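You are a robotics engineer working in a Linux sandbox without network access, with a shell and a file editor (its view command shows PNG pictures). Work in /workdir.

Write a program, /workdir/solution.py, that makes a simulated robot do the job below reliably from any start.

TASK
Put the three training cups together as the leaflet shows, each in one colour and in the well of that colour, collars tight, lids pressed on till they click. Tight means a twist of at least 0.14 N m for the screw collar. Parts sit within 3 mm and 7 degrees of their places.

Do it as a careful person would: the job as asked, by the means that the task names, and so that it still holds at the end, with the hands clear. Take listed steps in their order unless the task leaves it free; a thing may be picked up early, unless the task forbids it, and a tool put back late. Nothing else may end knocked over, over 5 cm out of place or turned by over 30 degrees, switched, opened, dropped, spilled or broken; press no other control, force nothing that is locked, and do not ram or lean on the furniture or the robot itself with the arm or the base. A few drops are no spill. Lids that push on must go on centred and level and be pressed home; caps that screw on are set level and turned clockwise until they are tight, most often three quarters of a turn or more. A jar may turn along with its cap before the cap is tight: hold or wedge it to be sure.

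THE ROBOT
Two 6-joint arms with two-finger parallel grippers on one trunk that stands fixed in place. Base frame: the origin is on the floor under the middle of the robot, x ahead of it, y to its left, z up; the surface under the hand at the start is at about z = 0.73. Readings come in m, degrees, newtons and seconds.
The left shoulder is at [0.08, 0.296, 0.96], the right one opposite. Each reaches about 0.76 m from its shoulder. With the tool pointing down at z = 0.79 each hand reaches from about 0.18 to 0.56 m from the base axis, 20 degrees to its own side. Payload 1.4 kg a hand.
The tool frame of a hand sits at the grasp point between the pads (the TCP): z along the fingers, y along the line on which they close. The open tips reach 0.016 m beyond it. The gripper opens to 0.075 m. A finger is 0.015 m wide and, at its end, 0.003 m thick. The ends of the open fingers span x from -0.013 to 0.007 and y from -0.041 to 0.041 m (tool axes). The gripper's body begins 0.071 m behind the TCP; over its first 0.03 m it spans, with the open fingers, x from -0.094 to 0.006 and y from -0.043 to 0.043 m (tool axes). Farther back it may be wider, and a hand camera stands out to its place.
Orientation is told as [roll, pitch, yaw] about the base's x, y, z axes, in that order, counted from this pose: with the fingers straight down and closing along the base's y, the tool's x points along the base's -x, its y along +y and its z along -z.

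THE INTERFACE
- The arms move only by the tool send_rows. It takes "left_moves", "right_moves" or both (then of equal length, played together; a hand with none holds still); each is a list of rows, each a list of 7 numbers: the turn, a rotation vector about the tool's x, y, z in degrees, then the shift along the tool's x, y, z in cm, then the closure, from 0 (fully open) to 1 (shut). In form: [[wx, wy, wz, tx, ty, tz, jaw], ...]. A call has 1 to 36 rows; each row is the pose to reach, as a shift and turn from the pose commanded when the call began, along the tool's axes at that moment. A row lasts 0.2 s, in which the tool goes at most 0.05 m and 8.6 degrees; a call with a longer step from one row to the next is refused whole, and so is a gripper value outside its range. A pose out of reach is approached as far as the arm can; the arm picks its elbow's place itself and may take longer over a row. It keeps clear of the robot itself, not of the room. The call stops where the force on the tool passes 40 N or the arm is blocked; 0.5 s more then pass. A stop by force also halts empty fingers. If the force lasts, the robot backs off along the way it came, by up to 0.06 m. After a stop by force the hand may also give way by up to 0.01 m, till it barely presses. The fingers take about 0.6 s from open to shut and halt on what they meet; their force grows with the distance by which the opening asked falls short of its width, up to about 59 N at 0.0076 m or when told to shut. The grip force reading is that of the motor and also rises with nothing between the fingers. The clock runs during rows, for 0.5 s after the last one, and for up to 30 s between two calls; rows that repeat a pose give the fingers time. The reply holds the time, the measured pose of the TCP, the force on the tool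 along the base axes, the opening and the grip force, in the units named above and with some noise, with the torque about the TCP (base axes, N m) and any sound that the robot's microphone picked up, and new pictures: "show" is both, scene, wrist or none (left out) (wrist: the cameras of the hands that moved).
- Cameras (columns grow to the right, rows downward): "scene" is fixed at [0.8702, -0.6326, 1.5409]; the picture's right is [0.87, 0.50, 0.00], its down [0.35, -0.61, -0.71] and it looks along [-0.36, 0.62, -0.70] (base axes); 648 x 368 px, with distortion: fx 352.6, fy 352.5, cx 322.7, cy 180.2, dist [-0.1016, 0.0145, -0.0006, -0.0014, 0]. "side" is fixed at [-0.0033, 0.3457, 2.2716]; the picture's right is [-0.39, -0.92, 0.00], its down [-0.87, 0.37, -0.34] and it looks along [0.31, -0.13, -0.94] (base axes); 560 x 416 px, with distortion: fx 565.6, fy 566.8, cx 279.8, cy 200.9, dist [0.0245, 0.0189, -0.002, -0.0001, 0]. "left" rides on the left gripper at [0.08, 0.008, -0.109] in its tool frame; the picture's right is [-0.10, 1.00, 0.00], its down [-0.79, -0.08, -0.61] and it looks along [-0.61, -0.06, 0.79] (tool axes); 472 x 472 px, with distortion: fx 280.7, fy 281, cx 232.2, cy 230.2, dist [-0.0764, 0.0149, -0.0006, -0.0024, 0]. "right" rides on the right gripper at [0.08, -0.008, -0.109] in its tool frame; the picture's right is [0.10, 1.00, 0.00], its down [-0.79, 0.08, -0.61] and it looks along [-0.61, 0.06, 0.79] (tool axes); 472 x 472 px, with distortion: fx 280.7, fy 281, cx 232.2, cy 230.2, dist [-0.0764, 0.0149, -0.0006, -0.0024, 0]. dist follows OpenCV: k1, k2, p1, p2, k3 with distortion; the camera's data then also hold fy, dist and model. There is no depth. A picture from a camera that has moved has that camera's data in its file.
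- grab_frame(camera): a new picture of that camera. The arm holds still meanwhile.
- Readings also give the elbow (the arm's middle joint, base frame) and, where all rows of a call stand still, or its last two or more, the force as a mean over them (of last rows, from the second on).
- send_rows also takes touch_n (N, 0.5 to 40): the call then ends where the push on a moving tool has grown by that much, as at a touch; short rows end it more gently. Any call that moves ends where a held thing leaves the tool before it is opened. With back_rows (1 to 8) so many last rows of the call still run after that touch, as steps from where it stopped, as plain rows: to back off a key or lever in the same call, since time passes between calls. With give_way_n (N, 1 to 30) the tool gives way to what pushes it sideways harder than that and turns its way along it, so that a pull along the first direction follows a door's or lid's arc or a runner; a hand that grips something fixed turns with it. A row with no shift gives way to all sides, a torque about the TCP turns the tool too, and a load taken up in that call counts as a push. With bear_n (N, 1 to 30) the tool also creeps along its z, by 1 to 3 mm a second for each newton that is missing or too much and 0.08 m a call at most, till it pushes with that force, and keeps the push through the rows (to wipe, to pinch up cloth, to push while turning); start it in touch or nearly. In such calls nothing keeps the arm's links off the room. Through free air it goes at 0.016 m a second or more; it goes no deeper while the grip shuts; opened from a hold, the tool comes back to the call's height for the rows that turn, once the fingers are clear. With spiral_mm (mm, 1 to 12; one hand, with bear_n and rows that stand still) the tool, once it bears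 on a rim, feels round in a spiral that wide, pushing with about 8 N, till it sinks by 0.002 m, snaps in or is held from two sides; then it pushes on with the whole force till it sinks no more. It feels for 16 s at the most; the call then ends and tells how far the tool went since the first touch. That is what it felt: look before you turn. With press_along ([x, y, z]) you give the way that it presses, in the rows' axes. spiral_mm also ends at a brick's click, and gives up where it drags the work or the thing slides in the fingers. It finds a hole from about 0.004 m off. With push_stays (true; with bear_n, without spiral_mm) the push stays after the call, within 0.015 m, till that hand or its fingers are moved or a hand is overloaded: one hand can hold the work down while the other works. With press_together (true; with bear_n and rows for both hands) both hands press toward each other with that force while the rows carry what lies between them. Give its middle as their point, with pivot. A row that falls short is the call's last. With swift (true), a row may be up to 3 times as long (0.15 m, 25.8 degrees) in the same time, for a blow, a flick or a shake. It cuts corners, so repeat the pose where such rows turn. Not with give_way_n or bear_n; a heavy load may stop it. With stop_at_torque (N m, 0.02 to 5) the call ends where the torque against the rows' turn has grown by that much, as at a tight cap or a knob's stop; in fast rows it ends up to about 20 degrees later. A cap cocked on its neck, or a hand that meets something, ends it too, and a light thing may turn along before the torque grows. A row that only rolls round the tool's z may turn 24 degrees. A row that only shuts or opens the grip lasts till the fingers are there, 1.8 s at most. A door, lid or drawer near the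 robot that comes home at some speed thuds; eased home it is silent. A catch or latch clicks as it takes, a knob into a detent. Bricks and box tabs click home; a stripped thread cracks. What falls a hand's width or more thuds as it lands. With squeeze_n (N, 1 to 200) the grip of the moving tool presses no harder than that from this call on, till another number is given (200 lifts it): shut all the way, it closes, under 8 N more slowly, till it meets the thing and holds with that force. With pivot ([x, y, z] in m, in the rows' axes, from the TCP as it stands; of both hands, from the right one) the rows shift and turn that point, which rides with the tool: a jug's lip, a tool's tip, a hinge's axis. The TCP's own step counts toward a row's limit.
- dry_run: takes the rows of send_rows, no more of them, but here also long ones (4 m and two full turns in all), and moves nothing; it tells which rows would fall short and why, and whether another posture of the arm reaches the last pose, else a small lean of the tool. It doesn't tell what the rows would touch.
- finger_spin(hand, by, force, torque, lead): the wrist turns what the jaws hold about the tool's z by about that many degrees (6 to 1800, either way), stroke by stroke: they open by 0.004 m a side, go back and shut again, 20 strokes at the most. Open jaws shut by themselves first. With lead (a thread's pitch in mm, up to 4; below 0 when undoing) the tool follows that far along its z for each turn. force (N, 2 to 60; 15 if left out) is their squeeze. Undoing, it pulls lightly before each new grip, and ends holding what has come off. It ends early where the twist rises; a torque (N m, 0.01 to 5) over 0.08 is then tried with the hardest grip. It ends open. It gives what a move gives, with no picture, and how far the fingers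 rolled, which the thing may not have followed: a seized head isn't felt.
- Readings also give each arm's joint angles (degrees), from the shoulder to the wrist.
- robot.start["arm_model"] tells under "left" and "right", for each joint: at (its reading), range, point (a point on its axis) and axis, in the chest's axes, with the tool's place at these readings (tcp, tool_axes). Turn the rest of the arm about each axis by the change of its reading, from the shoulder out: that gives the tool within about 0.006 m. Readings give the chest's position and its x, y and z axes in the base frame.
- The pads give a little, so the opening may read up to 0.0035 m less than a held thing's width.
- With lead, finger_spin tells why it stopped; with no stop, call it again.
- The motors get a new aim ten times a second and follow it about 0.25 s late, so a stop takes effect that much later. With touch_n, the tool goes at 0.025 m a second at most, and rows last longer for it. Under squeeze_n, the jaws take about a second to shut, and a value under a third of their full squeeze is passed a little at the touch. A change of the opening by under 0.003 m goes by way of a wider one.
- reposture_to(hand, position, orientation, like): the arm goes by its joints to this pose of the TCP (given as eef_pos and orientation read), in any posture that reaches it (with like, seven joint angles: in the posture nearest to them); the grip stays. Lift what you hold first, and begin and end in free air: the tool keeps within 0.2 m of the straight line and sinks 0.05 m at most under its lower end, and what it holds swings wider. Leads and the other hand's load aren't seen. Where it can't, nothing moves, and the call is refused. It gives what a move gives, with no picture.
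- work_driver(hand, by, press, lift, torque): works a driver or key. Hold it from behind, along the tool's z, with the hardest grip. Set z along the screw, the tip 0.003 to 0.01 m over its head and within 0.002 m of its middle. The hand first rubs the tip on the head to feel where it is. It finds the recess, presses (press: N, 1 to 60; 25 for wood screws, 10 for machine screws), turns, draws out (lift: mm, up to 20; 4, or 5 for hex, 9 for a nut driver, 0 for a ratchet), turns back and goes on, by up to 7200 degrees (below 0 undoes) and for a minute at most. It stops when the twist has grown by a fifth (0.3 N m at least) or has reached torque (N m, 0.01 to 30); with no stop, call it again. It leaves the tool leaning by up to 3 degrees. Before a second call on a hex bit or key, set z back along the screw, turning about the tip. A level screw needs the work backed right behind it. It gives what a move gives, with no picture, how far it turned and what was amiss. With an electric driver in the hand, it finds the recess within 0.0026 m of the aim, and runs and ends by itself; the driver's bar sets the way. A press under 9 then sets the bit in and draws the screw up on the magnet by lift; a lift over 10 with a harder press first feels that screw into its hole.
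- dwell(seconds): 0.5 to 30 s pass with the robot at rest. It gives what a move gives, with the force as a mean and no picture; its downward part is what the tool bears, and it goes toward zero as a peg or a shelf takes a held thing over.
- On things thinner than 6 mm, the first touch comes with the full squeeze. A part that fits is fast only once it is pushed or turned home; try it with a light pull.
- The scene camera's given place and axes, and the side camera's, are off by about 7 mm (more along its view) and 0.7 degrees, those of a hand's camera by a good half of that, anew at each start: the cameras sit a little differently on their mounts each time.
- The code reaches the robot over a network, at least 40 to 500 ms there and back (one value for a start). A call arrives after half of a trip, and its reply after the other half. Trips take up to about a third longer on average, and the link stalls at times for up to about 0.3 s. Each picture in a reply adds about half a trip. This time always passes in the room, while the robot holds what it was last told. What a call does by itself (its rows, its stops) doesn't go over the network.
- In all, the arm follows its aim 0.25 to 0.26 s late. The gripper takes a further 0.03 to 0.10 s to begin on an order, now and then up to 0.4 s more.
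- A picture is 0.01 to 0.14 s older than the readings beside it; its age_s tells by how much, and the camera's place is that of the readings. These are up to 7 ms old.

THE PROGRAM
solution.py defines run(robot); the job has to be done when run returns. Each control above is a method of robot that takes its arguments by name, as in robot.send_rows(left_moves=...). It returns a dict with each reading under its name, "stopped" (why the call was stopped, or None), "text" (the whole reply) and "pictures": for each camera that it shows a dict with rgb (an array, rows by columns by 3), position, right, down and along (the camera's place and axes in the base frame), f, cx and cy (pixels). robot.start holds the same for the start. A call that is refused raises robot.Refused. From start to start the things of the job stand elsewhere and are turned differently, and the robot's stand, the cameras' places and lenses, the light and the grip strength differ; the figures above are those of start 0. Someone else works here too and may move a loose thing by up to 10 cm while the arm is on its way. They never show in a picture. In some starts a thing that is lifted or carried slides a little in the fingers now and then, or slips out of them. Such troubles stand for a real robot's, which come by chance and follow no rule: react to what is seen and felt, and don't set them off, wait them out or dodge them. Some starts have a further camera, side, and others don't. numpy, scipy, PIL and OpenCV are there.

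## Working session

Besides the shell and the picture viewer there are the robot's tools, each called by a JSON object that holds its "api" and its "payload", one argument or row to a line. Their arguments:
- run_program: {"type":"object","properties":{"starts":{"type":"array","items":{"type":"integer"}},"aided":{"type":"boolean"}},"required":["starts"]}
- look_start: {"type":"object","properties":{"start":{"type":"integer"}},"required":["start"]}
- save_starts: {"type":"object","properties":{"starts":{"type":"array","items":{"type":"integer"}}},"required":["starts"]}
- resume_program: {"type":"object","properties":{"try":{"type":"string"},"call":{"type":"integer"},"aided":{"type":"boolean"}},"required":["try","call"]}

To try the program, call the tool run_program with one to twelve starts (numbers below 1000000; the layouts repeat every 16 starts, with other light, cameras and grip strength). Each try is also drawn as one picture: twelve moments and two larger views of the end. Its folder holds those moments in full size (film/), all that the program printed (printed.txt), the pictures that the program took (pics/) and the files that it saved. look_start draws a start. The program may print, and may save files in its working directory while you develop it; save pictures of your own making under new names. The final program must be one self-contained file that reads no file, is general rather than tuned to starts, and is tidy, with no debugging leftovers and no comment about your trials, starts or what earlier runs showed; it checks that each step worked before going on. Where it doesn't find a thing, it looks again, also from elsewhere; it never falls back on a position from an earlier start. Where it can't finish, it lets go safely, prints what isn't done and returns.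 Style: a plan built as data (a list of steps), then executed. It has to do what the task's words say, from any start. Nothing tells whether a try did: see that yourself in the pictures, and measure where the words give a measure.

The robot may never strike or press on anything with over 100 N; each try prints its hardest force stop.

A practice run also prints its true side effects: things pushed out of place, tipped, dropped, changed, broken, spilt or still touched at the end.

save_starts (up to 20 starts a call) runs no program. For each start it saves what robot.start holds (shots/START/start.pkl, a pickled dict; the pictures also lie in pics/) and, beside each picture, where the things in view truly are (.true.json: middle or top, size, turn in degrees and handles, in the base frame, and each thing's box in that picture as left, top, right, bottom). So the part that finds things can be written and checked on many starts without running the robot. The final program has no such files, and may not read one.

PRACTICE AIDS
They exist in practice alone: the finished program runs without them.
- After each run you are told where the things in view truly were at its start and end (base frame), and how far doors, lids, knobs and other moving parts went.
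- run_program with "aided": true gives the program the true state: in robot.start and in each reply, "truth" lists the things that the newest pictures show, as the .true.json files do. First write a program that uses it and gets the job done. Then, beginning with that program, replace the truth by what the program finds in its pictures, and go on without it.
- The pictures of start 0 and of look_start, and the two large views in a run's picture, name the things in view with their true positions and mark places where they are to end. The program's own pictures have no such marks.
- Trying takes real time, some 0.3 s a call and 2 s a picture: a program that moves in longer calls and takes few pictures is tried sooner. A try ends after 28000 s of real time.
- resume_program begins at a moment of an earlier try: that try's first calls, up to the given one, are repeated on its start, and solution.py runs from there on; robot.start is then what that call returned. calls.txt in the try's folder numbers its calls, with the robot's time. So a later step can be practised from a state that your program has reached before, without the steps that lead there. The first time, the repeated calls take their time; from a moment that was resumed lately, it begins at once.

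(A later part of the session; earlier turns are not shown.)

```bash
cd /workdir; sed -n 421,900p src/p6_exec.py
```

```text
        elif rest is None:
            self.set_on(arm, colour, place)
        else:
            self.put_down(arm, place)

    def put_aside(self, arm):
        """Put the held part down anywhere: in one of its usual lies, or else as it lay before."""
        planner, part = Planner(self.world, arm.held), arm.held
        lies = [(tilt, 12, 0 if usual else 6) for tilt, _, _, usual in LIES[part.kind]]
        for spot in planner.free_spots(part.kind):
            places = planner.rests(part.kind, spot) + planner.rests(part.kind, spot, lies, 12)
            place = planner.placing(places, arm.width + LET_GO, LIFT)
            if place is not None:
                return self.put_down(arm, place)
        self.put_down(arm, self.world.hold.taken_from)

    def in_the_way(self, part):
        """A loose neighbour that keeps the hands from the part and can itself be taken, or None."""
        world = self.world
        for other in sorted(world.loose(), key=lambda other: np.linalg.norm(other.middle - part.middle))[1:5]:
            if (other is not world.holder and not other.fitted and Planner(world, part, other).can_take(part.kind, part.pose)
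                    and Planner(world, other).can_take(other.kind, other.pose)):
                return other
        return None

    def advance(self, part, colour=None):
        """Make one move toward getting the part onto the cup of a colour, or else to a handy place."""
        self.search(self.world.holder)
        planner = Planner(self.world, part)
        goals = self.goals(part.kind, YELLOW if colour is None else colour)
        transfer = planner.transfer(part, goals, clear_height(part), direct=colour is not None)
        blocker = not transfer and not planner.can_take(part.kind, part.pose) and self.in_the_way(part)
        if blocker:
            return self.advance(blocker)
        side, grasp, rest, _ = transfer or planner.slanted(part)
        self.pick(part, side, grasp)
        if part is self.world.held:
            self.deliver(self.arms[side], colour, rest)

    def shut_in(self, part):
        """Whether the part, as it lies or as it may tip over, is out of the hands' reach beside finished cups."""
        world, poses = self.world, [part.pose]
        gone = [other for other in world.loose() if other.kind in ASSEMBLY[:ASSEMBLY.index(part.kind)]]
        cups = [(kind, self.goals(kind, colour)[0][0]) for kind in ("cup", "ring", "lid") for colour in (TEAL, YELLOW, PINK)]
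        on_peg = any(np.linalg.norm((peg - part.pose)[:2, 3]) < 0.015 for peg in world.pegs())
        if part.kind == "ring" and tilt_of(part.pose) < 20 * DEG and not on_peg:
            poses += [part.pose @ shift(z=-0.051) @ frame(turn((0, tilt * DEG, 0))) @ shift(z=0.051) for tilt in (65, -65)]
        planner = Planner(world, part, *gone, foreseen=cups)
        return not all(planner.can_take(part.kind, pose) for pose in poses)

    def empty_hands(self):
        for arm in self.arms.values():
            if arm.held:
                self.put_aside(arm)

    def choose_spout(self, colour):
        """The spout for a cup: one that is already on it, or else the nearest that is free."""
        seat = self.seat("spout", colour)[:3, 3]
        free = [part for part in self.world.parts if part.kind == "spout" and not part.fitted]
        self.chosen["spout", colour] = min(free, key=lambda part: np.inf if part.pose is None else
                                           np.linalg.norm(part.middle - seat))

    # ------------------------------------------------------------ the steps

    def make_room(self):
        """Move the parts that would be shut in to handy places while the holder is still empty."""
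        for part in self.world.parts:
            for _ in range(3):
                if part.kind in ASSEMBLY[1:] and part.pose is not None and self.shut_in(part):
                    try:
                        self.advance(part)
                    except Trouble:
                        self.recover()

    def fit(self, kind, colour):
        """Get a part to its seat."""
        for _ in range(8):
            if kind == "spout":
                self.choose_spout(colour)
            part = self.chosen[kind, colour]
            self.search(part)
            if part.seen and self.sits(part, colour) and (kind != "ring" or abs(self.skew(colour)) < 22 * DEG):
                return self.note_fitted(part, colour)
            self.advance(part, colour)
        raise Trouble(f"the {part} does not come to sit")

    def reach_round(self, part, colour, height, stroke):
        """Bring the open fingers round a part on its cup; gives the arm and its poses along a clockwise stroke."""
        def seat():
            return shift(*part.pose[:2, 3], self.chosen["cup", colour].pose[2, 3] + height)

        side, pitch, first, last = Planner(self.world, part).stroke(seat(), stroke)

        def hand(share):
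            return pinch_pose(seat(), first + share * (last - first), pitch, 9 * MM)

        arm = self.arm(side)
        arm.open(FULL_OPENING)
        arm.travel(hand(0) @ shift(z=-STANDOFF))
        arm.look()
        if not (part.seen and self.sits(part, colour)):
            raise Trouble(f"the {part} no longer sits on its cup")
        arm.creep(hand(0) @ shift(z=-STANDOFF), hand(0))
        return arm, hand, first - last

    def twist(self, arm, hand, start, end, force, **options):
        """Grip, press down with the force, turn from one share of the stroke to another and let go."""
        shares = np.linspace(start, end, 41)
        arm.settle(hand(start))
        arm.close(FULL_SQUEEZE, PINCHES["collar"][0].width * MM)
        path = [pressing(arm.side, arm.command_for(hand(share)), force) for share in shares]
        arm.move(paced([arm.command, path[0]], 0.015, 7 * DEG))
        stop = arm.send(paced(path, 0.03, 7 * DEG), **options)
        if not stop:
            arm.move(paced([arm.command, arm.command_for(hand(end))], 0.015, 7 * DEG))
        arm.open(FULL_OPENING)
        return stop

    def swing(self, arm, hand, share, colour):
        """Turn the open fingers round the collar to a share of the stroke, and look."""
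        arm.regain()
        shares = np.linspace(0, 1, 41)
        now = min(shares, key=lambda share: np.linalg.norm(arm.error(hand(share))[3:]))
        arm.move(paced([arm.command, *(arm.command_for(hand(s)) for s in np.linspace(now, share, 21))], 0.03, 7.5 * DEG))
        arm.creep(hand(share))
        self.disturb(colour)
        self.world.jostle([self.chosen["collar", colour]], spread(0.2 * MM, MM, 0, 0))
        self.world.find_heading(self.chosen["ring", colour], arm.view())

    def lack(self, part, colour):
        """How far the part is above where it ends when screwed or pressed home."""
        return part.pose[2, 3] - self.chosen["cup", colour].pose[2, 3] - HOME_HEIGHTS[part.kind]

    def screw(self, colour):
        """Turn the collar until it is down and so tight that the cup, pressed into its well, turns along."""
        world, collar, ring = self.world, self.chosen["collar", colour], self.chosen["ring", colour]
        arm, hand, stroke = self.reach_round(collar, colour, COLLAR_GRIP, 120)
        force, felt = LIGHT_PRESS, False
        for count in range(math.ceil(1500 * DEG / stroke)):
            if count * stroke > 470 * DEG:
                force = FIRM_PRESS
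            share = min(40 * DEG / stroke, 1) if felt else 1
            before = heading_of(ring.pose)
            stop = self.twist(arm, hand, 0, share, force, stop_at_torque=3 * TIGHT_TORQUE if felt else TIGHT_TORQUE)
            self.swing(arm, hand, 0, colour)
            along = abs(wrapped(heading_of(ring.pose) - before, math.pi)) > 12 * DEG
            if felt and (along or stop) and self.lack(collar, colour) < 2 * MM:
                break
            felt = force == FIRM_PRESS and "torque" in str(stop)
            if along or stop:
                force = FIRM_PRESS
        else:
            raise Trouble(f"the {collar} does not come tight")
        self.square_up(arm, hand, stroke, colour)

    def square_up(self, arm, hand, stroke, colour):
        """Turn the whole cup by its collar until the handles lie across the holder, and leave it."""
        for _ in range(6):
            skew = self.skew(colour)
            if abs(skew) < 3 * DEG:
                break
            share = min(abs(skew) / stroke, 1)
            if skew < 0:
                self.swing(arm, hand, share, colour)
            self.twist(arm, hand, *((share, 0) if skew < 0 else (0, share)), 0)
            self.swing(arm, hand, 0, colour)
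        arm.back_off()

    def press(self, colour):
        """Press the lid down until it clicks."""
        lid = self.chosen["lid", colour]
        arm, hand, _ = self.reach_round(lid, colour, LID_GRIP, 0)
        arm.settle(hand(0))
        arm.close(40, PINCHES["lid"][0].width * MM)
        rest, clicked = arm.command, False
        for force in (15, 22, 27, 32):
            if not clicked:
                arm.send(paced([arm.command, pressing(arm.side, rest, force)], 8 * MM, 4 * DEG))
                clicked = "snap" in arm.reply["text"] or "click" in arm.reply["text"]
        arm.move(paced([arm.command, arm.reading], 0.015, 7 * DEG))
        self.let_go(arm)
        self.world.attach(lid, self.base("lid", colour), lid.pose, spread(MM, 5 * MM, 2 * DEG, DEG))
        arm.look()
        if not clicked and self.lack(lid, colour) > 2 * MM:
            raise Trouble(f"the {lid} did not click")

    def check(self, colour):
        """Look the finished cup over, and set its handles straight if they were brushed."""
        ring, collar, lid = (self.chosen[kind, colour] for kind in ("ring", "collar", "lid"))
        self.world.jostle([ring], spread(0, 0, 0, 5 * DEG))
        self.look_at(collar.middle, 0.24)
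        if abs(self.skew(colour)) > 4 * DEG:
            self.square_up(*self.reach_round(collar, colour, COLLAR_GRIP, 120), colour)
        if abs(self.skew(colour)) > 6 * DEG or not self.sits(lid, colour):
            raise Trouble(f"the {COLOUR_NAMES[colour]} cup is not as it should be")

    # ------------------------------------------------------------ going through the plan

    def recover(self):
        """Get the hands empty and clear of whatever they were at."""
        for arm in self.arms.values():
            with contextlib.suppress(Trouble, self.robot.Refused):
                if arm.held:
                    arm.rise(clear_height(arm.held))
                    self.put_aside(arm)
                elif not arm.parked:
                    arm.open(max(arm.opening, arm.width + LET_GO))
                    arm.back_off()

    def attempt(self, step):
        """Do a step, trying anew after a trouble; tells whether it got done."""
        for _ in range(min(TRIES_IN_A_ROW, TRIES_IN_ALL - self.tries[step])):
            self.tries[step] += 1
            try:
                self.empty_hands()
                step.action(self, *step.arguments)
                return True
            except (Trouble, self.robot.Refused) as trouble:
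                print(f"{step.text}: {trouble}")
                self.recover()
        return False

    def work_through(self, steps):
        """Do the steps in order, but none on a cup that is held up; gives those that are left."""
        left = []
        for step in steps:
            held_up = step.colour is not None and step.colour in [other.colour for other in left]
            if held_up or not self.attempt(step):
                left.append(step)
        return left

    def withdraw(self):
        for arm in self.arms.values():
            arm.park()


Step = namedtuple("Step", "text action arguments colour")


def for_each_cup(*stages):
    return [Step(text.format(COLOUR_NAMES[colour]), action, (*arguments, colour), colour)
            for colour in (TEAL, YELLOW, PINK) for text, action, *arguments in stages]


PLAN = [
    [Step("look over the table", Job.survey, (), None), Step("make room round the holder", Job.make_room, (), None)],
    for_each_cup(("stand the {} cup in its well", Job.fit, "cup")),
    for_each_cup(("put the ring on the {} cup", Job.fit, "ring")),
    for_each_cup(("put a spout on the {} cup", Job.fit, "spout")),
    for_each_cup(("set the collar on the {} cup", Job.fit, "collar"), ("screw the {} collar tight", Job.screw)),
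    for_each_cup(("set the lid on the {} cup", Job.fit, "lid"), ("press the {} lid till it clicks", Job.press)),
    for_each_cup(("check the {} cup", Job.check)),
    [Step("take the hands away", Job.withdraw, (), None)],
]


def run(robot):
    job, undone = Job(robot), []
    for stage in PLAN:
        undone = job.work_through(undone + stage)
    for step in undone:
        print("Not done:", step.text)
```

```bash
cd /workdir; cat src/p4_world.py
```

```text
# ---------------------------------------------------------------- what is known of the world

FAIR_MATCH, GOOD_MATCH, SURE_MATCH = 0.42, 0.55, 0.72
CLOSE_RANGE = 0.42

# The workplace, measured from where the holder stands at first.
BOARD_LOW, BOARD_HIGH = np.array([-0.06, -0.43]), np.array([0.22, 0.43])
BOARD_SAMPLES = np.array([(x, y, 0) for x in np.arange(-0.04, 0.2, 0.02) for y in np.arange(-0.4, 0.41, 0.02)])
PEG_PLACES = [(0.146, y) for y in (-0.09, 0.0, 0.09)]

# How a hand holds a part: its pose in the tool's frame, the axis it may swivel round, its width, its pose before.
Hold = namedtuple("Hold", "side grip swivel width taken_from")


@dataclass(eq=False)
class Part:
    kind: str
    colour: int
    index: int
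    pose: np.ndarray = None
    last_place: np.ndarray = None
    sightings: int = 0
    misses: int = 0
    trust: float = 0.0
    seen: Match = None
    fitted: bool = False

    @property
    def shape(self):
        return SHAPES[self.kind]

    @property
    def middle(self):
        return carry(self.pose, self.shape.centre[None])[0]

    @property
    def slot(self):
        start = 2 * ERROR_COUNT + 6 * self.index
        return slice(start, start + 6)

    def __str__(self):
        return self.kind if self.colour in (None, WHITE) else f"{COLOUR_NAMES[self.colour]} {self.kind}"


class World:
    """Kalman filter over both arms' reading errors and the poses of all parts."""

    def __init__(self):
        self.holder = Part("holder", None, 0)
        self.parts = [self.holder]
        for kind in ASSEMBLY:
            for colour in (TEAL, YELLOW, PINK):
                self.parts.append(Part(kind, WHITE if kind == "spout" else colour, len(self.parts)))
        self.errors = {side: ERROR_MEAN.copy() for side in SIDES}
        self.error_slot = {side: slice(i * ERROR_COUNT, (i + 1) * ERROR_COUNT) for i, side in enumerate(SIDES)}
        self.mounts, self.last_reading = {}, {}
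        self.workplace, self.surveyed = Part("board", None, len(self.parts)), False
        self.board_chromas = {side: [] for side in SIDES}
        self.held = self.hold = self.grip = None
        self.downhill = UP
        self.doubt = np.diag(np.r_[ERROR_SIZE, ERROR_SIZE, np.ones(6 * len(self.parts) + 6)] ** 2)

    @property
    def board(self):
        return self.workplace.pose

    def true_pose(self, side, reading):
        return nudge(reading, error_basis(side, reading) @ self.errors[side])

    def reading_for(self, side, pose):
        """What the arm reads when its tool is truly at the pose."""
        reading = pose
        for _ in range(3):
            reading = nudge(pose, -error_basis(side, reading) @ self.errors[side])
        return reading

    def nominal(self, side, poses):
        """True tool poses as an arm without errors in its stand and its tool's seat would have them."""
        errors, base = self.errors[side], shift(*shoulder(side))
        return base @ inverse(nudge(base, errors[16:22])) @ poses @ inverse(nudge(np.eye(4), errors[:6]))

    def loose(self):
        """The parts whose place is known and that no hand holds."""
        return [part for part in self.parts if part.pose is not None and part is not self.held]

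    def missing(self):
        return [part for part in self.parts if part.pose is None]

    def pegs(self):
        return [] if self.board is None else [self.board @ shift(x, y) for x, y in PEG_PLACES]

    def well(self, colour):
        return self.holder.pose @ shift(*self.holder.shape.well(colour))

    def solids(self, *but):
        """(shape, colour, pose) of everything that can hide a part."""
        return ([(part.shape, part.colour, part.pose) for part in self.parts
                 if part.pose is not None and part not in but]
                + [(SHAPES["peg"], -1, pose) for pose in self.pegs()])

    def in_work_area(self, point):
        x, y = point[:2] if self.board is None else (point - self.board[:3, 3])[:2] + (0.48, 0)
        return 0.18 < point[0] and x < 0.77 and -0.65 < y < 0.47

    def put(self, part, pose, doubt):
        """Forget what was known of the part and give it a new pose."""
        part.pose, part.misses, part.trust = pose, 0, 0.0
        self.doubt[part.slot, :] = self.doubt[:, part.slot] = 0
        self.doubt[part.slot, part.slot] = doubt

    def attach(self, part, base, pose, doubt):
        """Give the part a pose that is known relative to another part."""
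        self.put(part, pose, doubt)
        link = lever(pose[:3, 3] - base.pose[:3, 3])
        self.doubt[part.slot, :] += link @ self.doubt[base.slot, :]
        self.doubt[:, part.slot] += self.doubt[:, base.slot] @ link.T

    def lose(self, part):
        if part.pose is not None:
            part.last_place = part.middle
        part.pose, part.trust, part.fitted = None, 0.0, False
        if part is self.held:
            self.held = None

    def take(self, part, hold):
        """From now on the part's state is its pose in the tool's frame."""
        self.held, self.hold, self.grip, part.fitted = part, hold, hold.grip, False
        self.put(part, part.pose, self.grip_doubt(1.2 * MM, 0.4 * MM))

    def grip_doubt(self, slide, play):
        """Covariance of a grip that may slide between the pads but hardly give across them."""
        doubt = np.diag([slide, play, slide, 50 * play, 45 * slide, 50 * play]) ** 2
        doubt[3:, 3:] += np.outer(self.hold.swivel, self.hold.swivel) * (60 * slide) ** 2
        about = lever(self.grip[:3, 3] - (0, 0, 7 * MM))
        return about @ doubt @ about.T

    def jostle(self, parts, doubt):
        """The parts may have been moved a little, all together."""
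        links = np.zeros((len(self.doubt), 6))
        for part in parts:
            links[part.slot] = lever(part.pose[:3, 3] - parts[0].pose[:3, 3])
        self.doubt += links @ doubt @ links.T

    def correct(self, rows, surprise):
        """Kalman update with measurements of unit variance."""
        gain = np.linalg.solve(rows @ self.doubt @ rows.T + np.eye(len(rows)), rows @ self.doubt).T
        step = gain @ surprise
        self.doubt -= gain @ rows @ self.doubt
        self.doubt = (self.doubt + self.doubt.T) / 2
        for side, slot in self.error_slot.items():
            self.errors[side] += step[slot]
        for part in self.loose() + [self.workplace] * (self.board is not None):
            part.pose = nudge(part.pose, step[part.slot])
        if self.held:
            self.grip = nudge(self.grip, step[self.held.slot])

    def aim(self, view):
        view.tool = self.true_pose(view.side, view.reading)
        view.camera = view.tool @ self.mounts[view.side]
        if self.held and self.hold.side == view.side:
            self.held.pose = view.tool @ self.grip

    def relative_rows(self, view, part):
        """How the state moves the part relative to the camera."""
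        rows = np.zeros((6, len(self.doubt)))
        if part is self.held:
            rows[:, part.slot] = np.kron(np.eye(2), view.tool[:3, :3])
        else:
            rows[:, part.slot] = np.eye(6)
            arm = part.pose[:3, 3] - view.tool[:3, 3]
            rows[:, self.error_slot[view.side]] = -lever(arm) @ error_basis(view.side, view.reading)
        return rows

    def measurement(self, view, part, match):
        """A match as rows and surprises of unit variance, allowing for the outline's own errors."""
        ray = match.middle - view.camera[:3, 3]
        depth, angle = (0.002, 0.15 * DEG) if part is self.holder else (0.006, 1.0 * DEG)
        floor = spread(0, 0, angle, angle)
        floor[:3, :3] = 0.0007 ** 2 * (ray @ ray) * np.eye(3) + depth ** 2 * np.outer(ray, ray)
        about = lever(match.pose[:3, 3] - match.middle)
        soften = np.eye(6) + match.information @ about @ floor @ about.T
        information, pull = np.linalg.solve(soften, match.information), np.linalg.solve(soften, match.pull)
        values, vectors = np.linalg.eigh((information + information.T) / 2)
        root, vectors = np.sqrt(values[values > 1]), vectors[:, values > 1].T
        surprise = root * (vectors @ offset(match.pose, part.pose)) + vectors @ pull / root
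        return root[:, None] * vectors @ self.relative_rows(view, part), surprise

    def disagreement(self, rows, surprise):
        return surprise @ np.linalg.solve(rows @ self.doubt @ rows.T + np.eye(len(rows)), surprise)

    def telling(self, view, part, match):
        """Whether a match is good enough to overrule the estimate."""
        return (np.linalg.norm(match.middle - view.camera[:3, 3]) < CLOSE_RANGE and match.count > (80 if part.fitted else 60)
                and match.quality > (0.68 if part.fitted else GOOD_MATCH))

    def fuse(self, view, part, match):
        """Take a match in; if it disagrees with the estimate, the part has moved."""
        if part is self.held:
            if self.disagreement(*self.measurement(view, part, match)) > 25:
                self.put(part, part.pose, self.grip_doubt(4 * MM, 0.5 * MM))
        elif part.sightings and not self.telling(view, part, match):
            if self.disagreement(*self.measurement(view, part, match)) > 35:
                part.trust *= 0.9
                return
        elif self.disagreement(*self.measurement(view, part, match)) > 60:
            self.put(part, *self.at_rest(part.kind, match.pose))
            if self.disagreement(*self.measurement(view, part, match)) > 60:
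                self.put(part, match.pose, spread(0.03, 8 * MM, 12 * DEG, 20 * DEG))
        self.correct(*self.measurement(view, part, match))
        self.aim(view)
        part.seen, part.misses, part.trust = match, 0, max(part.trust, match.quality)
        part.sightings += 1

    def ground(self, point, margin=0.0):
        """Height of what a thing at the point stands on; None in a well or near the board's edge."""
        if self.board is None:
            return None
        if self.holder.pose is not None and any(np.linalg.norm((point - self.well(colour)[:3, 3])[:2]) < 0.012
                                                for colour in (TEAL, YELLOW, PINK)):
            return None
        place = carry(inverse(self.board), point[None])[0, :2]
        inside = min((place - BOARD_LOW).min(), (BOARD_HIGH - place).min())
        return None if abs(inside) < margin else BOARD_Z if inside > 0 else TABLE_Z

    def at_rest(self, kind, pose):
        """A rough pose made level where the part can only stand level, and its covariance."""
        level = turn((0, 0, heading_of(pose)))
        if kind == "holder":
            return frame(level, (*pose[:2, 3], BOARD_Z)), spread(0.05, 0.2 * MM, 0.05 * DEG, 20 * DEG)
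        ground = self.ground(pose[:3, 3], 0.035)
        if kind != "ring" and ground and tilt_of(pose) < 25 * DEG and abs(pose[2, 3] - ground) < 0.02:
            return frame(level, (*pose[:2, 3], ground)), spread(0.03, 0.3 * MM, 0.3 * DEG, 20 * DEG)
        return pose, spread(0.03, 5 * MM, 12 * DEG, 20 * DEG)

    def wander(self, view):
        """The arm's remainder error fades with the way since its last picture."""
        step = offset(view.reading, self.last_reading.get(view.side, view.reading))
        self.last_reading[view.side] = view.reading
        keep = 0.9 * math.exp(-np.linalg.norm(step[:3]) / 0.15 - np.linalg.norm(step[3:]) / 0.7)
        end = self.error_slot[view.side].stop
        rest = slice(end - 6, end)
        self.errors[view.side][-6:] *= keep
        self.doubt[rest, :] *= keep
        self.doubt[:, rest] *= keep
        self.doubt[rest, rest] += np.diag(ERROR_SIZE[-6:] ** 2) * (1 - keep ** 2)

    def share_in_view(self, view, part):
        return view.shows(carry(inverse(view.camera) @ part.pose, part.shape.cloud[::7])).mean()

    def track(self, view, part):
        """Find a known part again near its expected place."""
        rows = self.relative_rows(view, part)
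        doubt = rows @ self.doubt @ rows.T
        distance = np.linalg.norm(part.middle - view.camera[:3, 3])
        blur = math.sqrt(np.trace(doubt[:3, :3]) / 3) * view.focal / distance
        others = self.solids(part)
        match = match_shape(view, part.shape, part.colour, part.pose, doubt + spread(MM, MM, DEG, 3 * DEG), others,
                            [reach for reach in (24, 16, 10, 6) if reach < 4 * blur] + [4, 2])
        if match is None or match.count < 30:
            return
        if match.quality < SURE_MATCH and match.count > 45:
            wider = match_shape(view, part.shape, part.colour, part.pose,
                                doubt + spread(10 * MM, 4 * MM, 6 * DEG, 15 * DEG), others, (16, 10, 6, 4, 2))
            if wider and wider.count > 30 and wider.quality > max(match.quality + 0.1, GOOD_MATCH + 0.1):
                match = wider
        if match.quality > GOOD_MATCH:
            self.fuse(view, part, match)
        elif distance < CLOSE_RANGE:
            part.trust = 0.0
            part.misses += match.quality < 0.4 and match.count > 45

    def follow(self, view, part):
        """Track a part, and give it up as lost when it keeps failing to show."""
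        self.track(view, part)
        if part.misses >= np.clip(part.sightings, 1, 2) and not part.fitted:
            self.lose(part)

    def follow_grip(self, view):
        """Find the held part again: where it was, or else slid down some way between the pads."""
        part, axes, others = self.held, np.kron(np.eye(2), view.tool[:3, :3]), self.solids(self.held)
        least = 55 if part.kind == "ring" else 30

        def fit(grip, doubt, reaches):
            match = match_shape(view, part.shape, part.colour, view.tool @ grip, axes @ doubt @ axes.T, others, reaches)
            return match.quality if match and match.count > least else 0, grip, doubt, match

        self.doubt[part.slot, part.slot] += self.grip_doubt(0.3 * MM, 0)
        quality, _, _, match = fit(self.grip, self.doubt[part.slot, part.slot] + spread(MM, MM, DEG, 3 * DEG), (6, 4, 2))
        before, self.downhill = self.downhill, unit(-view.tool[2, :3] * (1, 0, 1))
        if quality < SURE_MATCH + 0.05:
            ways = [self.downhill] + [before, unit(before + self.downhill)] * bool(before @ self.downhill < 0.95)
            slides = [*2.5 * MM * circle(6)[:, [0, 2, 1]], *(way * length * MM for way in ways for length in range(3, 28, 3))]
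            fits = [fit(shift(*slide) @ self.grip, self.grip_doubt(1.5 * MM, 0.4 * MM)
                        + 0.04 * np.pad(np.outer(slide, slide), (0, 3)), (6, 4, 3, 2)) for slide in slides]
            scores = [entry[0] - min(15 * np.linalg.norm(slide), 0.12) for entry, slide in zip(fits, slides)]
            if max(scores) > max(quality, FAIR_MATCH):
                quality, self.grip, doubt, match = fits[np.argmax(scores)]
                self.put(part, view.tool @ self.grip, doubt)
        if quality > FAIR_MATCH:
            self.fuse(view, part, match)

    def find_heading(self, ring, view):
        """Take in a picture after the ring may have turned on its cup by any angle."""
        self.prepare(view)
        fits = [match_shape(view, ring.shape, ring.colour, ring.pose @ spin(angle * DEG), spread(MM, MM, DEG, 10 * DEG),
                            self.solids(ring), (10, 6, 3, 2)) for angle in range(0, 180, 15)]
        best = max(fits, key=lambda match: match.quality ** 3 * match.count if match else 0)
        if best:
            ring.pose = ring.pose @ spin(heading_of(best.pose) - heading_of(ring.pose))
        self.jostle([ring], spread(0, 0, 0, 10 * DEG))
        self.observe(view)

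    def find_holder(self, view):
        """Two coloured well floors at the right distance give the holder's pose."""
        shape = self.holder.shape
        floors = [(colour, view.on_level(pixel, BOARD_Z + shape.FLOOR)) for colour in (TEAL, YELLOW, PINK)
                  for pixel, _ in blobs(view.mask(colour), 120)[:6]]
        matches = []
        for first, a in floors:
            for second, b in floors:
                if second == first + 1 and abs(np.linalg.norm(a - b) / shape.PITCH - 1) < 0.2:
                    pose = (frame(turn((0, 0, math.atan2(b[0] - a[0], a[1] - b[1]))), (a + b) / 2)
                            @ shift(*-(shape.well(first) + shape.well(second)) / 2))
                    matches.append(match_shape(view, shape, None, pose, spread(0.02, 0.02, 4 * DEG, 6 * DEG),
                                               [], (14, 10, 7, 5, 3, 2)))
        matches = [match for match in matches if match and match.quality > GOOD_MATCH and match.count > 120]
        if matches:
            best = max(matches, key=lambda match: match.quality)
            self.put(self.holder, *self.at_rest("holder", best.pose))
            self.correct(*self.measurement(view, self.holder, best))
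            self.aim(view)
            self.track(view, self.holder)

    def silhouettes(self, view, solids):
        """Mask of the pixels that the solids cover."""
        mask = np.zeros((view.height, view.width), np.uint8)
        for shape, _, pose in solids:
            points = carry(inverse(view.camera) @ pose, shape.cloud)
            pixels = np.round(view.pixels(points[points[:, 2] > 0.03])).astype(np.int32)
            if len(pixels) > 3:
                cv2.fillConvexPoly(mask, cv2.convexHull(pixels), 1)
        return cv2.dilate(mask, np.ones((5, 5), np.uint8)) > 0

    def unsure(self, colour):
        """The parts of a colour that are missing or were never seen well where they are thought to be."""
        return [part for part in self.parts if part.colour == colour and part is not self.held and not part.fitted
                and (part.pose is None or part.trust < SURE_MATCH or part.sightings < 2 and not part.seen)]

    def detect(self, view, colour):
        """Explain patches of one colour that no surely known part accounts for."""
        kinds = ("spout",) if colour == WHITE else ("cup", "ring", "collar", "lid")
        tried = []
        while self.unsure(colour) and len(tried) < 6:
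            vague = self.unsure(colour)
            solids = self.solids(*vague)
            if self.holder.pose is not None and colour != WHITE:
                solids.append((SHAPES["floor"], colour, self.well(colour)))
            mask = view.mask(colour) & ~self.silhouettes(view, [solid for solid in solids if solid[1] == colour])
            fresh = []
            for pixel, area in blobs(mask, 80):
                place = view.on_level(pixel, BOARD_Z + 0.02)
                distance = np.linalg.norm(place - view.camera[:3, 3])
                if (self.in_work_area(place) and distance < 0.55 and area * (distance / view.focal / MM) ** 2 > 250
                        and all(np.linalg.norm(pixel - other) > 4 for other in tried)):
                    fresh.append(pixel)
            if not fresh:
                return
            tried.append(fresh[0])
            unknown = self.silhouettes(view, [solid for solid in solids if solid[0] is not self.holder.shape])
            unknown |= (view.hidden > 0) | (view.rgb[..., 0] >= GLARE)
            fits = [fit for support in self.supports(view, fresh[0])
                    for fit in self.explain(view, colour, likely_poses(view, fresh[0], mask, unknown, kinds, support), solids)]
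            if fits:
                self.adopt(view, vague, *max(fits, key=lambda fit: fit[0])[1:])

    def supports(self, view, pixel):
        """Heights of what a part seen at the pixel may lie on: the table, the holder or a cup."""
        levels = {(TABLE_Z + BOARD_Z) / 2}
        for part in self.loose() * self.surveyed:
            if part is self.holder or part.fitted and part.kind in ("cup", "collar"):
                cloud = carry(part.pose, part.shape.cloud)
                top = round(cloud[:, 2].max(), 2)
                if np.linalg.norm((cloud - view.on_level(pixel, top + 0.015))[:, :2], axis=1).min() < 0.03:
                    levels.add(top)
        return levels

    def explain(self, view, colour, guesses, solids):
        """(evidence, kind, match) for each of the better guesses that fits the picture's edges."""
        fits, wanted = [], [part.kind for part in self.unsure(colour)]
        guesses = sorted(guesses, key=lambda guess: -guess[0])
        for overlap, kind, pose in guesses[:6]:
            if overlap > max(0.3, 0.75 * guesses[0][0]):
                pose, doubt = self.at_rest(kind, pose)
                match = match_shape(view, SHAPES[kind], colour, pose, doubt + spread(0, 3 * MM, DEG, 0),
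                                    solids, (8, 6, 4, 3, 2))
                if match and match.count > 45 and match.quality > GOOD_MATCH + 0.05 and self.in_work_area(match.middle):
                    evidence = match.count ** 0.7 * (match.quality - 0.45) * overlap
                    fits.append((evidence * (1.4 if kind in wanted else 1), kind, match))
        return fits

    def adopt(self, view, vague, kind, match):
        """Give a new find to an unsure part of its kind, unless that part explains the picture as well."""
        middle = carry(match.pose, SHAPES[kind].centre[None])[0]
        gaps = {part: 0.15 if part.pose is None else np.linalg.norm(part.middle - middle) for part in vague}
        there = [part for part in vague if gaps[part] < 0.03]
        if any(part.seen and part.seen.quality > match.quality - 0.04 for part in there):
            return
        fitting = [part for part in vague if part.kind == kind and (part in there or not part.seen)]
        if fitting:
            for part in there:
                self.lose(part)
            part = min(fitting, key=lambda part: gaps[part] + 0.2 * (part not in there and part.trust > 0))
            self.put(part, *self.at_rest(kind, match.pose))
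            part.sightings = 0
            self.fuse(view, part, match)

    def balance(self, view):
        """Sort the picture's colours, with the pale board as the camera's colour reference."""
        chromas = self.board_chromas[view.side]
        if self.board is not None and self.held is None:
            points = carry(inverse(view.camera) @ self.board, BOARD_SAMPLES)
            pixels = view.pixels(points[view.shows(points)]).astype(int)
            found = view.chroma[pixels[:, 1], pixels[:, 0]]
            found = found[np.linalg.norm(found - BOARD_CHROMA, axis=1) < 0.15]
            if len(found) > 60:
                chromas.append(np.median(found, 0))
        view.classify(np.median(chromas, 0) if chromas else BOARD_CHROMA)

    def prepare(self, view):
        view.hide_gripper(self.mounts[view.side])
        self.aim(view)
        self.balance(view)

    def observe(self, view):
        """Take in one picture: follow the known parts and search it for the missing ones."""
        self.wander(view)
        self.prepare(view)
        for part in self.parts:
            part.seen = None
        if self.held:
            self.follow_grip(view)
        if self.holder.pose is None:
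            self.find_holder(view)
        elif self.share_in_view(view, self.holder) > 0.15:
            self.follow(view, self.holder)
        if self.holder.seen and not self.surveyed:
            self.attach(self.workplace, self.holder, self.holder.pose, np.zeros((6, 6)))
            self.balance(view)
        for part in sorted(self.loose(), key=lambda part: -part.sightings):
            if part is not self.holder and self.share_in_view(view, part) > 0.25:
                self.follow(view, part)
        for colour in (TEAL, YELLOW, PINK, WHITE):
            self.detect(view, colour)
```

```bash
cd /workdir; cat dev/wrap.py; cat sol.sh build.sh; cat s12.py s13.py; cat so.py
```

```text
"""dev wrapper: traces cups.py, saves snapshots for resume"""
import sys,os,time,pickle,re,traceback,builtins,json
os.environ['OMP_NUM_THREADS']=os.environ['OPENBLAS_NUM_THREADS']='1'
sys.path.insert(0,'/workdir')
import numpy as np,cv2
cv2.setNumThreads(1)
import cups as C
from cups import *
KIND={'training cup':'cup','handle ring':'ring','drinking spout':'spout','screw collar':'collar','cup lid':'lid','cup holder':'holder'}
MID={'cup':.049,'ring':-.0245,'spout':.019,'collar':.0125,'lid':.0175,'holder':.0135}
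def mid(p): return p.pose[:3,3]+p.pose[:3,2]*MID[p.kind]
def f1(a,k=1000): return '['+' '.join('%.1f'%(v*k) for v in a)+']'
class Rob:
    def __init__(s,r,n=0): s.r=r;s.start=r.start;s.Refused=r.Refused;s.n=n;s.last=r.start;s.log=open('log.pk','wb')
    def send_rows(s,**k):
        r=s.r.send_rows(**k);s.n+=1;s.last=r
        q={a:b for a,b in r.items() if a!='pictures'};q['pictures']={c:{a:b for a,b in p.items() if a!='rgb'} for c,p in r.get('pictures',{}).items()}
        pickle.dump((s.n,k,q),s.log);s.log.flush()
        ex=[l for l in r['text'].split('\n') if not re.match(r'(left_|right_|chest|time_s|taken|stops so far|truth|(left|right) joints allow)',l)]
        if ex: say('   !!',*ex)
        return r
    def reposture_to(s,**k):
        try: r=s.r.reposture_to(**k)
        except s.Refused as e: s.n+=1;say('   !! regain refused',e);raise
        s.n+=1;s.last=dict(r,truth=s.last.get('truth',[]));say('    regain',r['stopped']);return r
F=None;R=None;T0=time.time()
def say(*a): builtins.print(R.n,'%.0fs'%R.last['time_s'],*a,file=F,flush=True)
def truth_of(p):
    c=[t for t in R.last.get('truth',[]) if KIND.get(t['name'])==p.kind]
    if not c or p.pose is None: return None
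    t=min(c,key=lambda t:np.linalg.norm(mid(p)-t['centre']))
    return t if np.linalg.norm(mid(p)-t['centre'])<.03 else None
def show(p):
    if p.pose is None: return f'{p} LOST'
    t=truth_of(p)
    return f"{p} {f1(p.pose[:3,3])} t{tilt_of(p.pose)/DEG:.1f} h{heading_of(p.pose)/DEG:.0f} "+('q%.2f/%d'%(p.seen.quality,p.seen.count) if p.seen else 'UNSEEN')+(f" err{f1(mid(p)-t['centre'])} T{t['tilt']} Y{t['yaw']}" if t else '')
FOCUS=[];EXTRA=[]
def patch(cls,name,pre=None,post=None):
    f=getattr(cls,name)
    def g(*a,**k):
        if pre: pre(*a,**k)
        r=f(*a,**k)
        if post: post(r,*a,**k)
        return r
    setattr(cls,name,g)
def desc(side,M):
    q,d=joints(side,M);return f'{side[0]} {f1(M[:3,3])} q{np.round(q[3:]/DEG).astype(int)} d{d:.3f} lean{math.acos(-M[2,2])/DEG:.0f}'
def focus(job):
    out=[]
    for k in EXTRA or FOCUS:
        p=k if isinstance(k,Part) else job.world.holder if k[0]=='holder' else job.chosen.get(k)
        if p: out.append(p)
    return out
def install(job):
    w=job.world;old={}
    def obs_pre(s,v):
        old.clear();old.update({p:p.pose is not None and p.middle for p in s.parts})
        if SAVE: pickle.dump(s,open('w/%04d_%s.pk'%(R.n,v.side),'wb'))
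    def obs_post(r,s,v):
        ch=[('+' if old[p] is False else '-' if p.pose is None else '~')+str(p) for p in s.parts if (old[p] is False)!=(p.pose is None) or p.pose is not None and p is not s.held and np.linalg.norm(p.middle-old[p])>.012]
        say('  look',v.side[0],*ch,'|',' | '.join(show(p) for p in focus(job)),*(['grip',f1(offset(s.grip,s.hold.grip)[:3]),f1(offset(s.grip,s.hold.grip)[3:],1/DEG),'w%.1f'%(v.opening*1000)] if s.held else []))
    patch(World,'observe',obs_pre,obs_post)
    for nm in ('transfer','slanted'): patch(Planner,nm,None,lambda r,s,p,*a,nm=nm,**k:say(' NOPLAN',show(p)) if r is None else say(' plan',nm[0],show(p),desc(r.side,p.pose@r.grasp.pose),'b%.0f w%.0f c%.1f'%(math.acos(-r.grasp.pose[2,2])/DEG,r.grasp.width*1000,r.cost),'->',r.rest is not None and f1(r.rest[:3,3])))
    patch(Planner,'placing',None,lambda r,s,*a:say(' placing',None if r is None else desc(w.hold.side,r@inverse(w.grip))))
    patch(Planner,'stroke',None,lambda r,s,*a:say(' stroke',r[0],f1(r[1:],1/DEG)))
    patch(Arm,'creep',None,lambda r,s,*p,**k:say('    creep',*k,f1(s.error(p[-1])[:3]),f1(s.error(p[-1])[3:],1/DEG),'F',s.reply[s.side+'_contact_force']))
    patch(Arm,'travel',None,lambda r,s,p:say('    travel',desc(s.side,p),f1(s.error(p)[:3])))
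    patch(Arm,'close',None,lambda r,s,*a:say('    closed %.1f'%(s.width*1000)))
    patch(Job,'twist',None,lambda r,s,arm,h,a,b,f,**k:say('   twist %.2f %.2f F%d'%(a,b,f),k,bool(r)))
    patch(Job,'recover',lambda s:say('PRINT recover',repr(sys.exc_info()[1])[:0] if 0 else '',sys.exc_info()[1]) if EXTRA else 0)
    patch(Job,'let_go',lambda s,arm:say('    let go'))
    patch(Job,'advance',lambda s,p,c=None:(EXTRA.clear(),c is None and (EXTRA.append(p),say('PRINT moving away',p))));patch(Job,'put_aside',lambda s,*a:say('PRINT put aside',s.world.held))
SAVE=True
def main(robot,resume=None,stop=None,only=None):
    global F,R,FOCUS
    F=open('out.txt','w');R=Rob(robot);os.makedirs('w',exist_ok=True)
    C.print=lambda *a:say('PRINT',*a)
    job=Job(R);first=0
    if resume:
        first,R.n,w,arms,ch=pickle.load(open(resume,'rb'));job.world=w;job.chosen=ch
        for s,d in arms.items(): job.arms[s].__dict__.update(d,world=w,reply=robot.start)
    install(job);att=Job.attempt;steps=[s for st in C.PLAN for s in st]
    def attempt(j,step):
        i=steps.index(step) if step in steps else 99
        if i<first or stop and i>=stop or only and i not in only: return True
        pickle.dump((i,R.n,j.world,{s:{k:v for k,v in a.__dict__.items() if k not in('robot','world','reply')} for s,a in j.arms.items()},j.chosen),open('w/step%02d_%d.pk'%(i,R.n),'wb'))
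        a=step.arguments;c=step.colour;EXTRA.clear()
        FOCUS[:]=[] if c is None else [(a[0],c),(SEATS[a[0]].base,c)] if len(a)==2 else [('collar',c),('ring',c),('cup',c)] if 'screw' in step.text else [('lid',c),('collar',c)]+[('ring',c)]*('check' in step.text)
        say('=====',i,step.text,'real %.0f cpu %.0f'%(time.time()-T0,time.process_time()));r=att(j,step)
        if i==0:
            for p in j.world.parts: say('   ',show(p))
        return r
    Job.attempt=attempt;C.Job=type('J',(),{'__new__':lambda *a:job})
    try: C.run(R)
    except Exception: traceback.print_exc(file=F)
    say('END real %.0f cpu %.0f'%(time.time()-T0,time.process_time()))
    for p in job.world.parts: say('   ',show(p))
# usage: sol.sh "args of main"
cd /workdir; sh build.sh; cat > solution.py <<EOF
import sys
sys.path.insert(0,'/workdir/dev')
import wrap
def run(robot): wrap.main(robot,$1)
EOF
python3 -c "import cups"
cd /workdir; cat src/p*.py > cups.py
from s9 import *
t0=time.time()
for s in sys.argv[1].split(','):
    w=survey(s);print('==',s,int(s)%16);T0=time.time()
    for p in w.parts[1:]:
        if p.pose is None: continue
        c=(p.index-1)%3;seat=w.well(c)@shift(z=SEAT[p.kind])
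        goals=[(seat@spin(a*DEG),0 if abs(a-90)<20 else 4) for a in range(0,180,15)] if p.kind=='ring' else [(seat,0)]
        for n in range(4):
            t0=time.time();pl=Planner(w,p);tr=pl.transfer(p,goals,clear_height(p));sl=''
            if tr is None:
                ct=pl.can_take(p);sl='SLANT ct%d'%ct
                nb=[str(o) for o in sorted(w.loose(),key=lambda o:np.linalg.norm(o.middle-p.middle))[1:5] if o is not w.holder and not o.fitted and Planner(w,p,o).can_take(p)]
                sl+=str(nb)
                try: tr=pl.slanted(p)
                except Trouble as e: print('  FAIL',sl,e,np.round(p.pose[:3,3],3),round(tilt_of(p.pose)/DEG));break
            side,g,place,cost=tr
            done=place is None
            if cost>5 or n or sl: print('  ',sl,p,np.round(p.pose[:3,3],3),'t%.0f'%(tilt_of(p.pose)/DEG),desc(side,p.pose@g.pose),'b%.0f'%(math.acos(-g.pose[2,2])/DEG),'w%.0f'%(g.width*1000),'c%.1f'%cost,'sl%.0f'%(math.asin(g.swivel[1])/DEG),'blind'*int(g.blind),'goal' if done else np.round(place[:3,3],2),'%.1fs'%(time.time()-t0))
            if not done: p.pose=place if p.kind in('ring','cup') else shift(*place[:2,3],w.ground(place[:3,3]))
            if done: break
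        p.pose=seat@spin(math.pi/2);p.fitted=True
from s9 import *
class J(Job):
    def __init__(s,w): s.world=w
for s in sys.argv[1].split(','):
    w=survey(s);j=J(w);t0=time.time();w.workplace=Part('board',None,16,w.holder.pose) if not hasattr(w,'workplace') else w.workplace
    print('==',s,int(s)%16)
    for p in w.parts[4:]:
        if p.pose is not None and j.shut_in(p):
            t0=time.time();pl=Planner(w,p);tr=pl.transfer(p,j.goals(p.kind,1),clear_height(p),False);sl=''
            if tr is None:
                sl='SLANT %s'%j.in_the_way(p)
                try: tr=pl.slanted(p)
                except Trouble as e: print('  FAIL',p,sl);continue
            side,g,place,cost=tr
            print('  ',sl,p,np.round(p.pose[:3,3],3),'t%.0f'%(tilt_of(p.pose)/DEG),desc(side,p.pose@g.pose),'b%.0f'%(math.acos(-g.pose[2,2])/DEG),'w%.0f'%(g.width*1000),'c%.1f'%cost,'sl%.0f'%(math.asin(g.swivel[1])/DEG),'blind'*int(g.blind),place is not None and np.round(place[:3,3],2),'%.1fs'%(time.time()-t0))
import sys,glob,re
# so.py RUN : short summary of each start
for f in sorted(glob.glob(f'/workdir/runs/{sys.argv[1]}*/out.txt')):
    print('##',f.split('/')[-2]);last=None;steps=[];k=0
    for l in open(f):
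        l=re.sub(r'\s+',' ',l).strip()
        if '=====' in l: w=l.split();steps.append(w[3]+':'+w[0]);cur=w[3]
        elif 'PRINT' in l or 'Error' in l or 'END' in l or re.search(r'thud|crack|blocked|passed its|left the tool',l):
            t=re.sub(r'^\d+ \d+s ','',l)
            if t!=last and k<int(sys.argv[2] if len(sys.argv)>2 else 12) or 'END' in l: print('  ',l[:170]);k+=1
            last=t
    print('  ',*steps)
```

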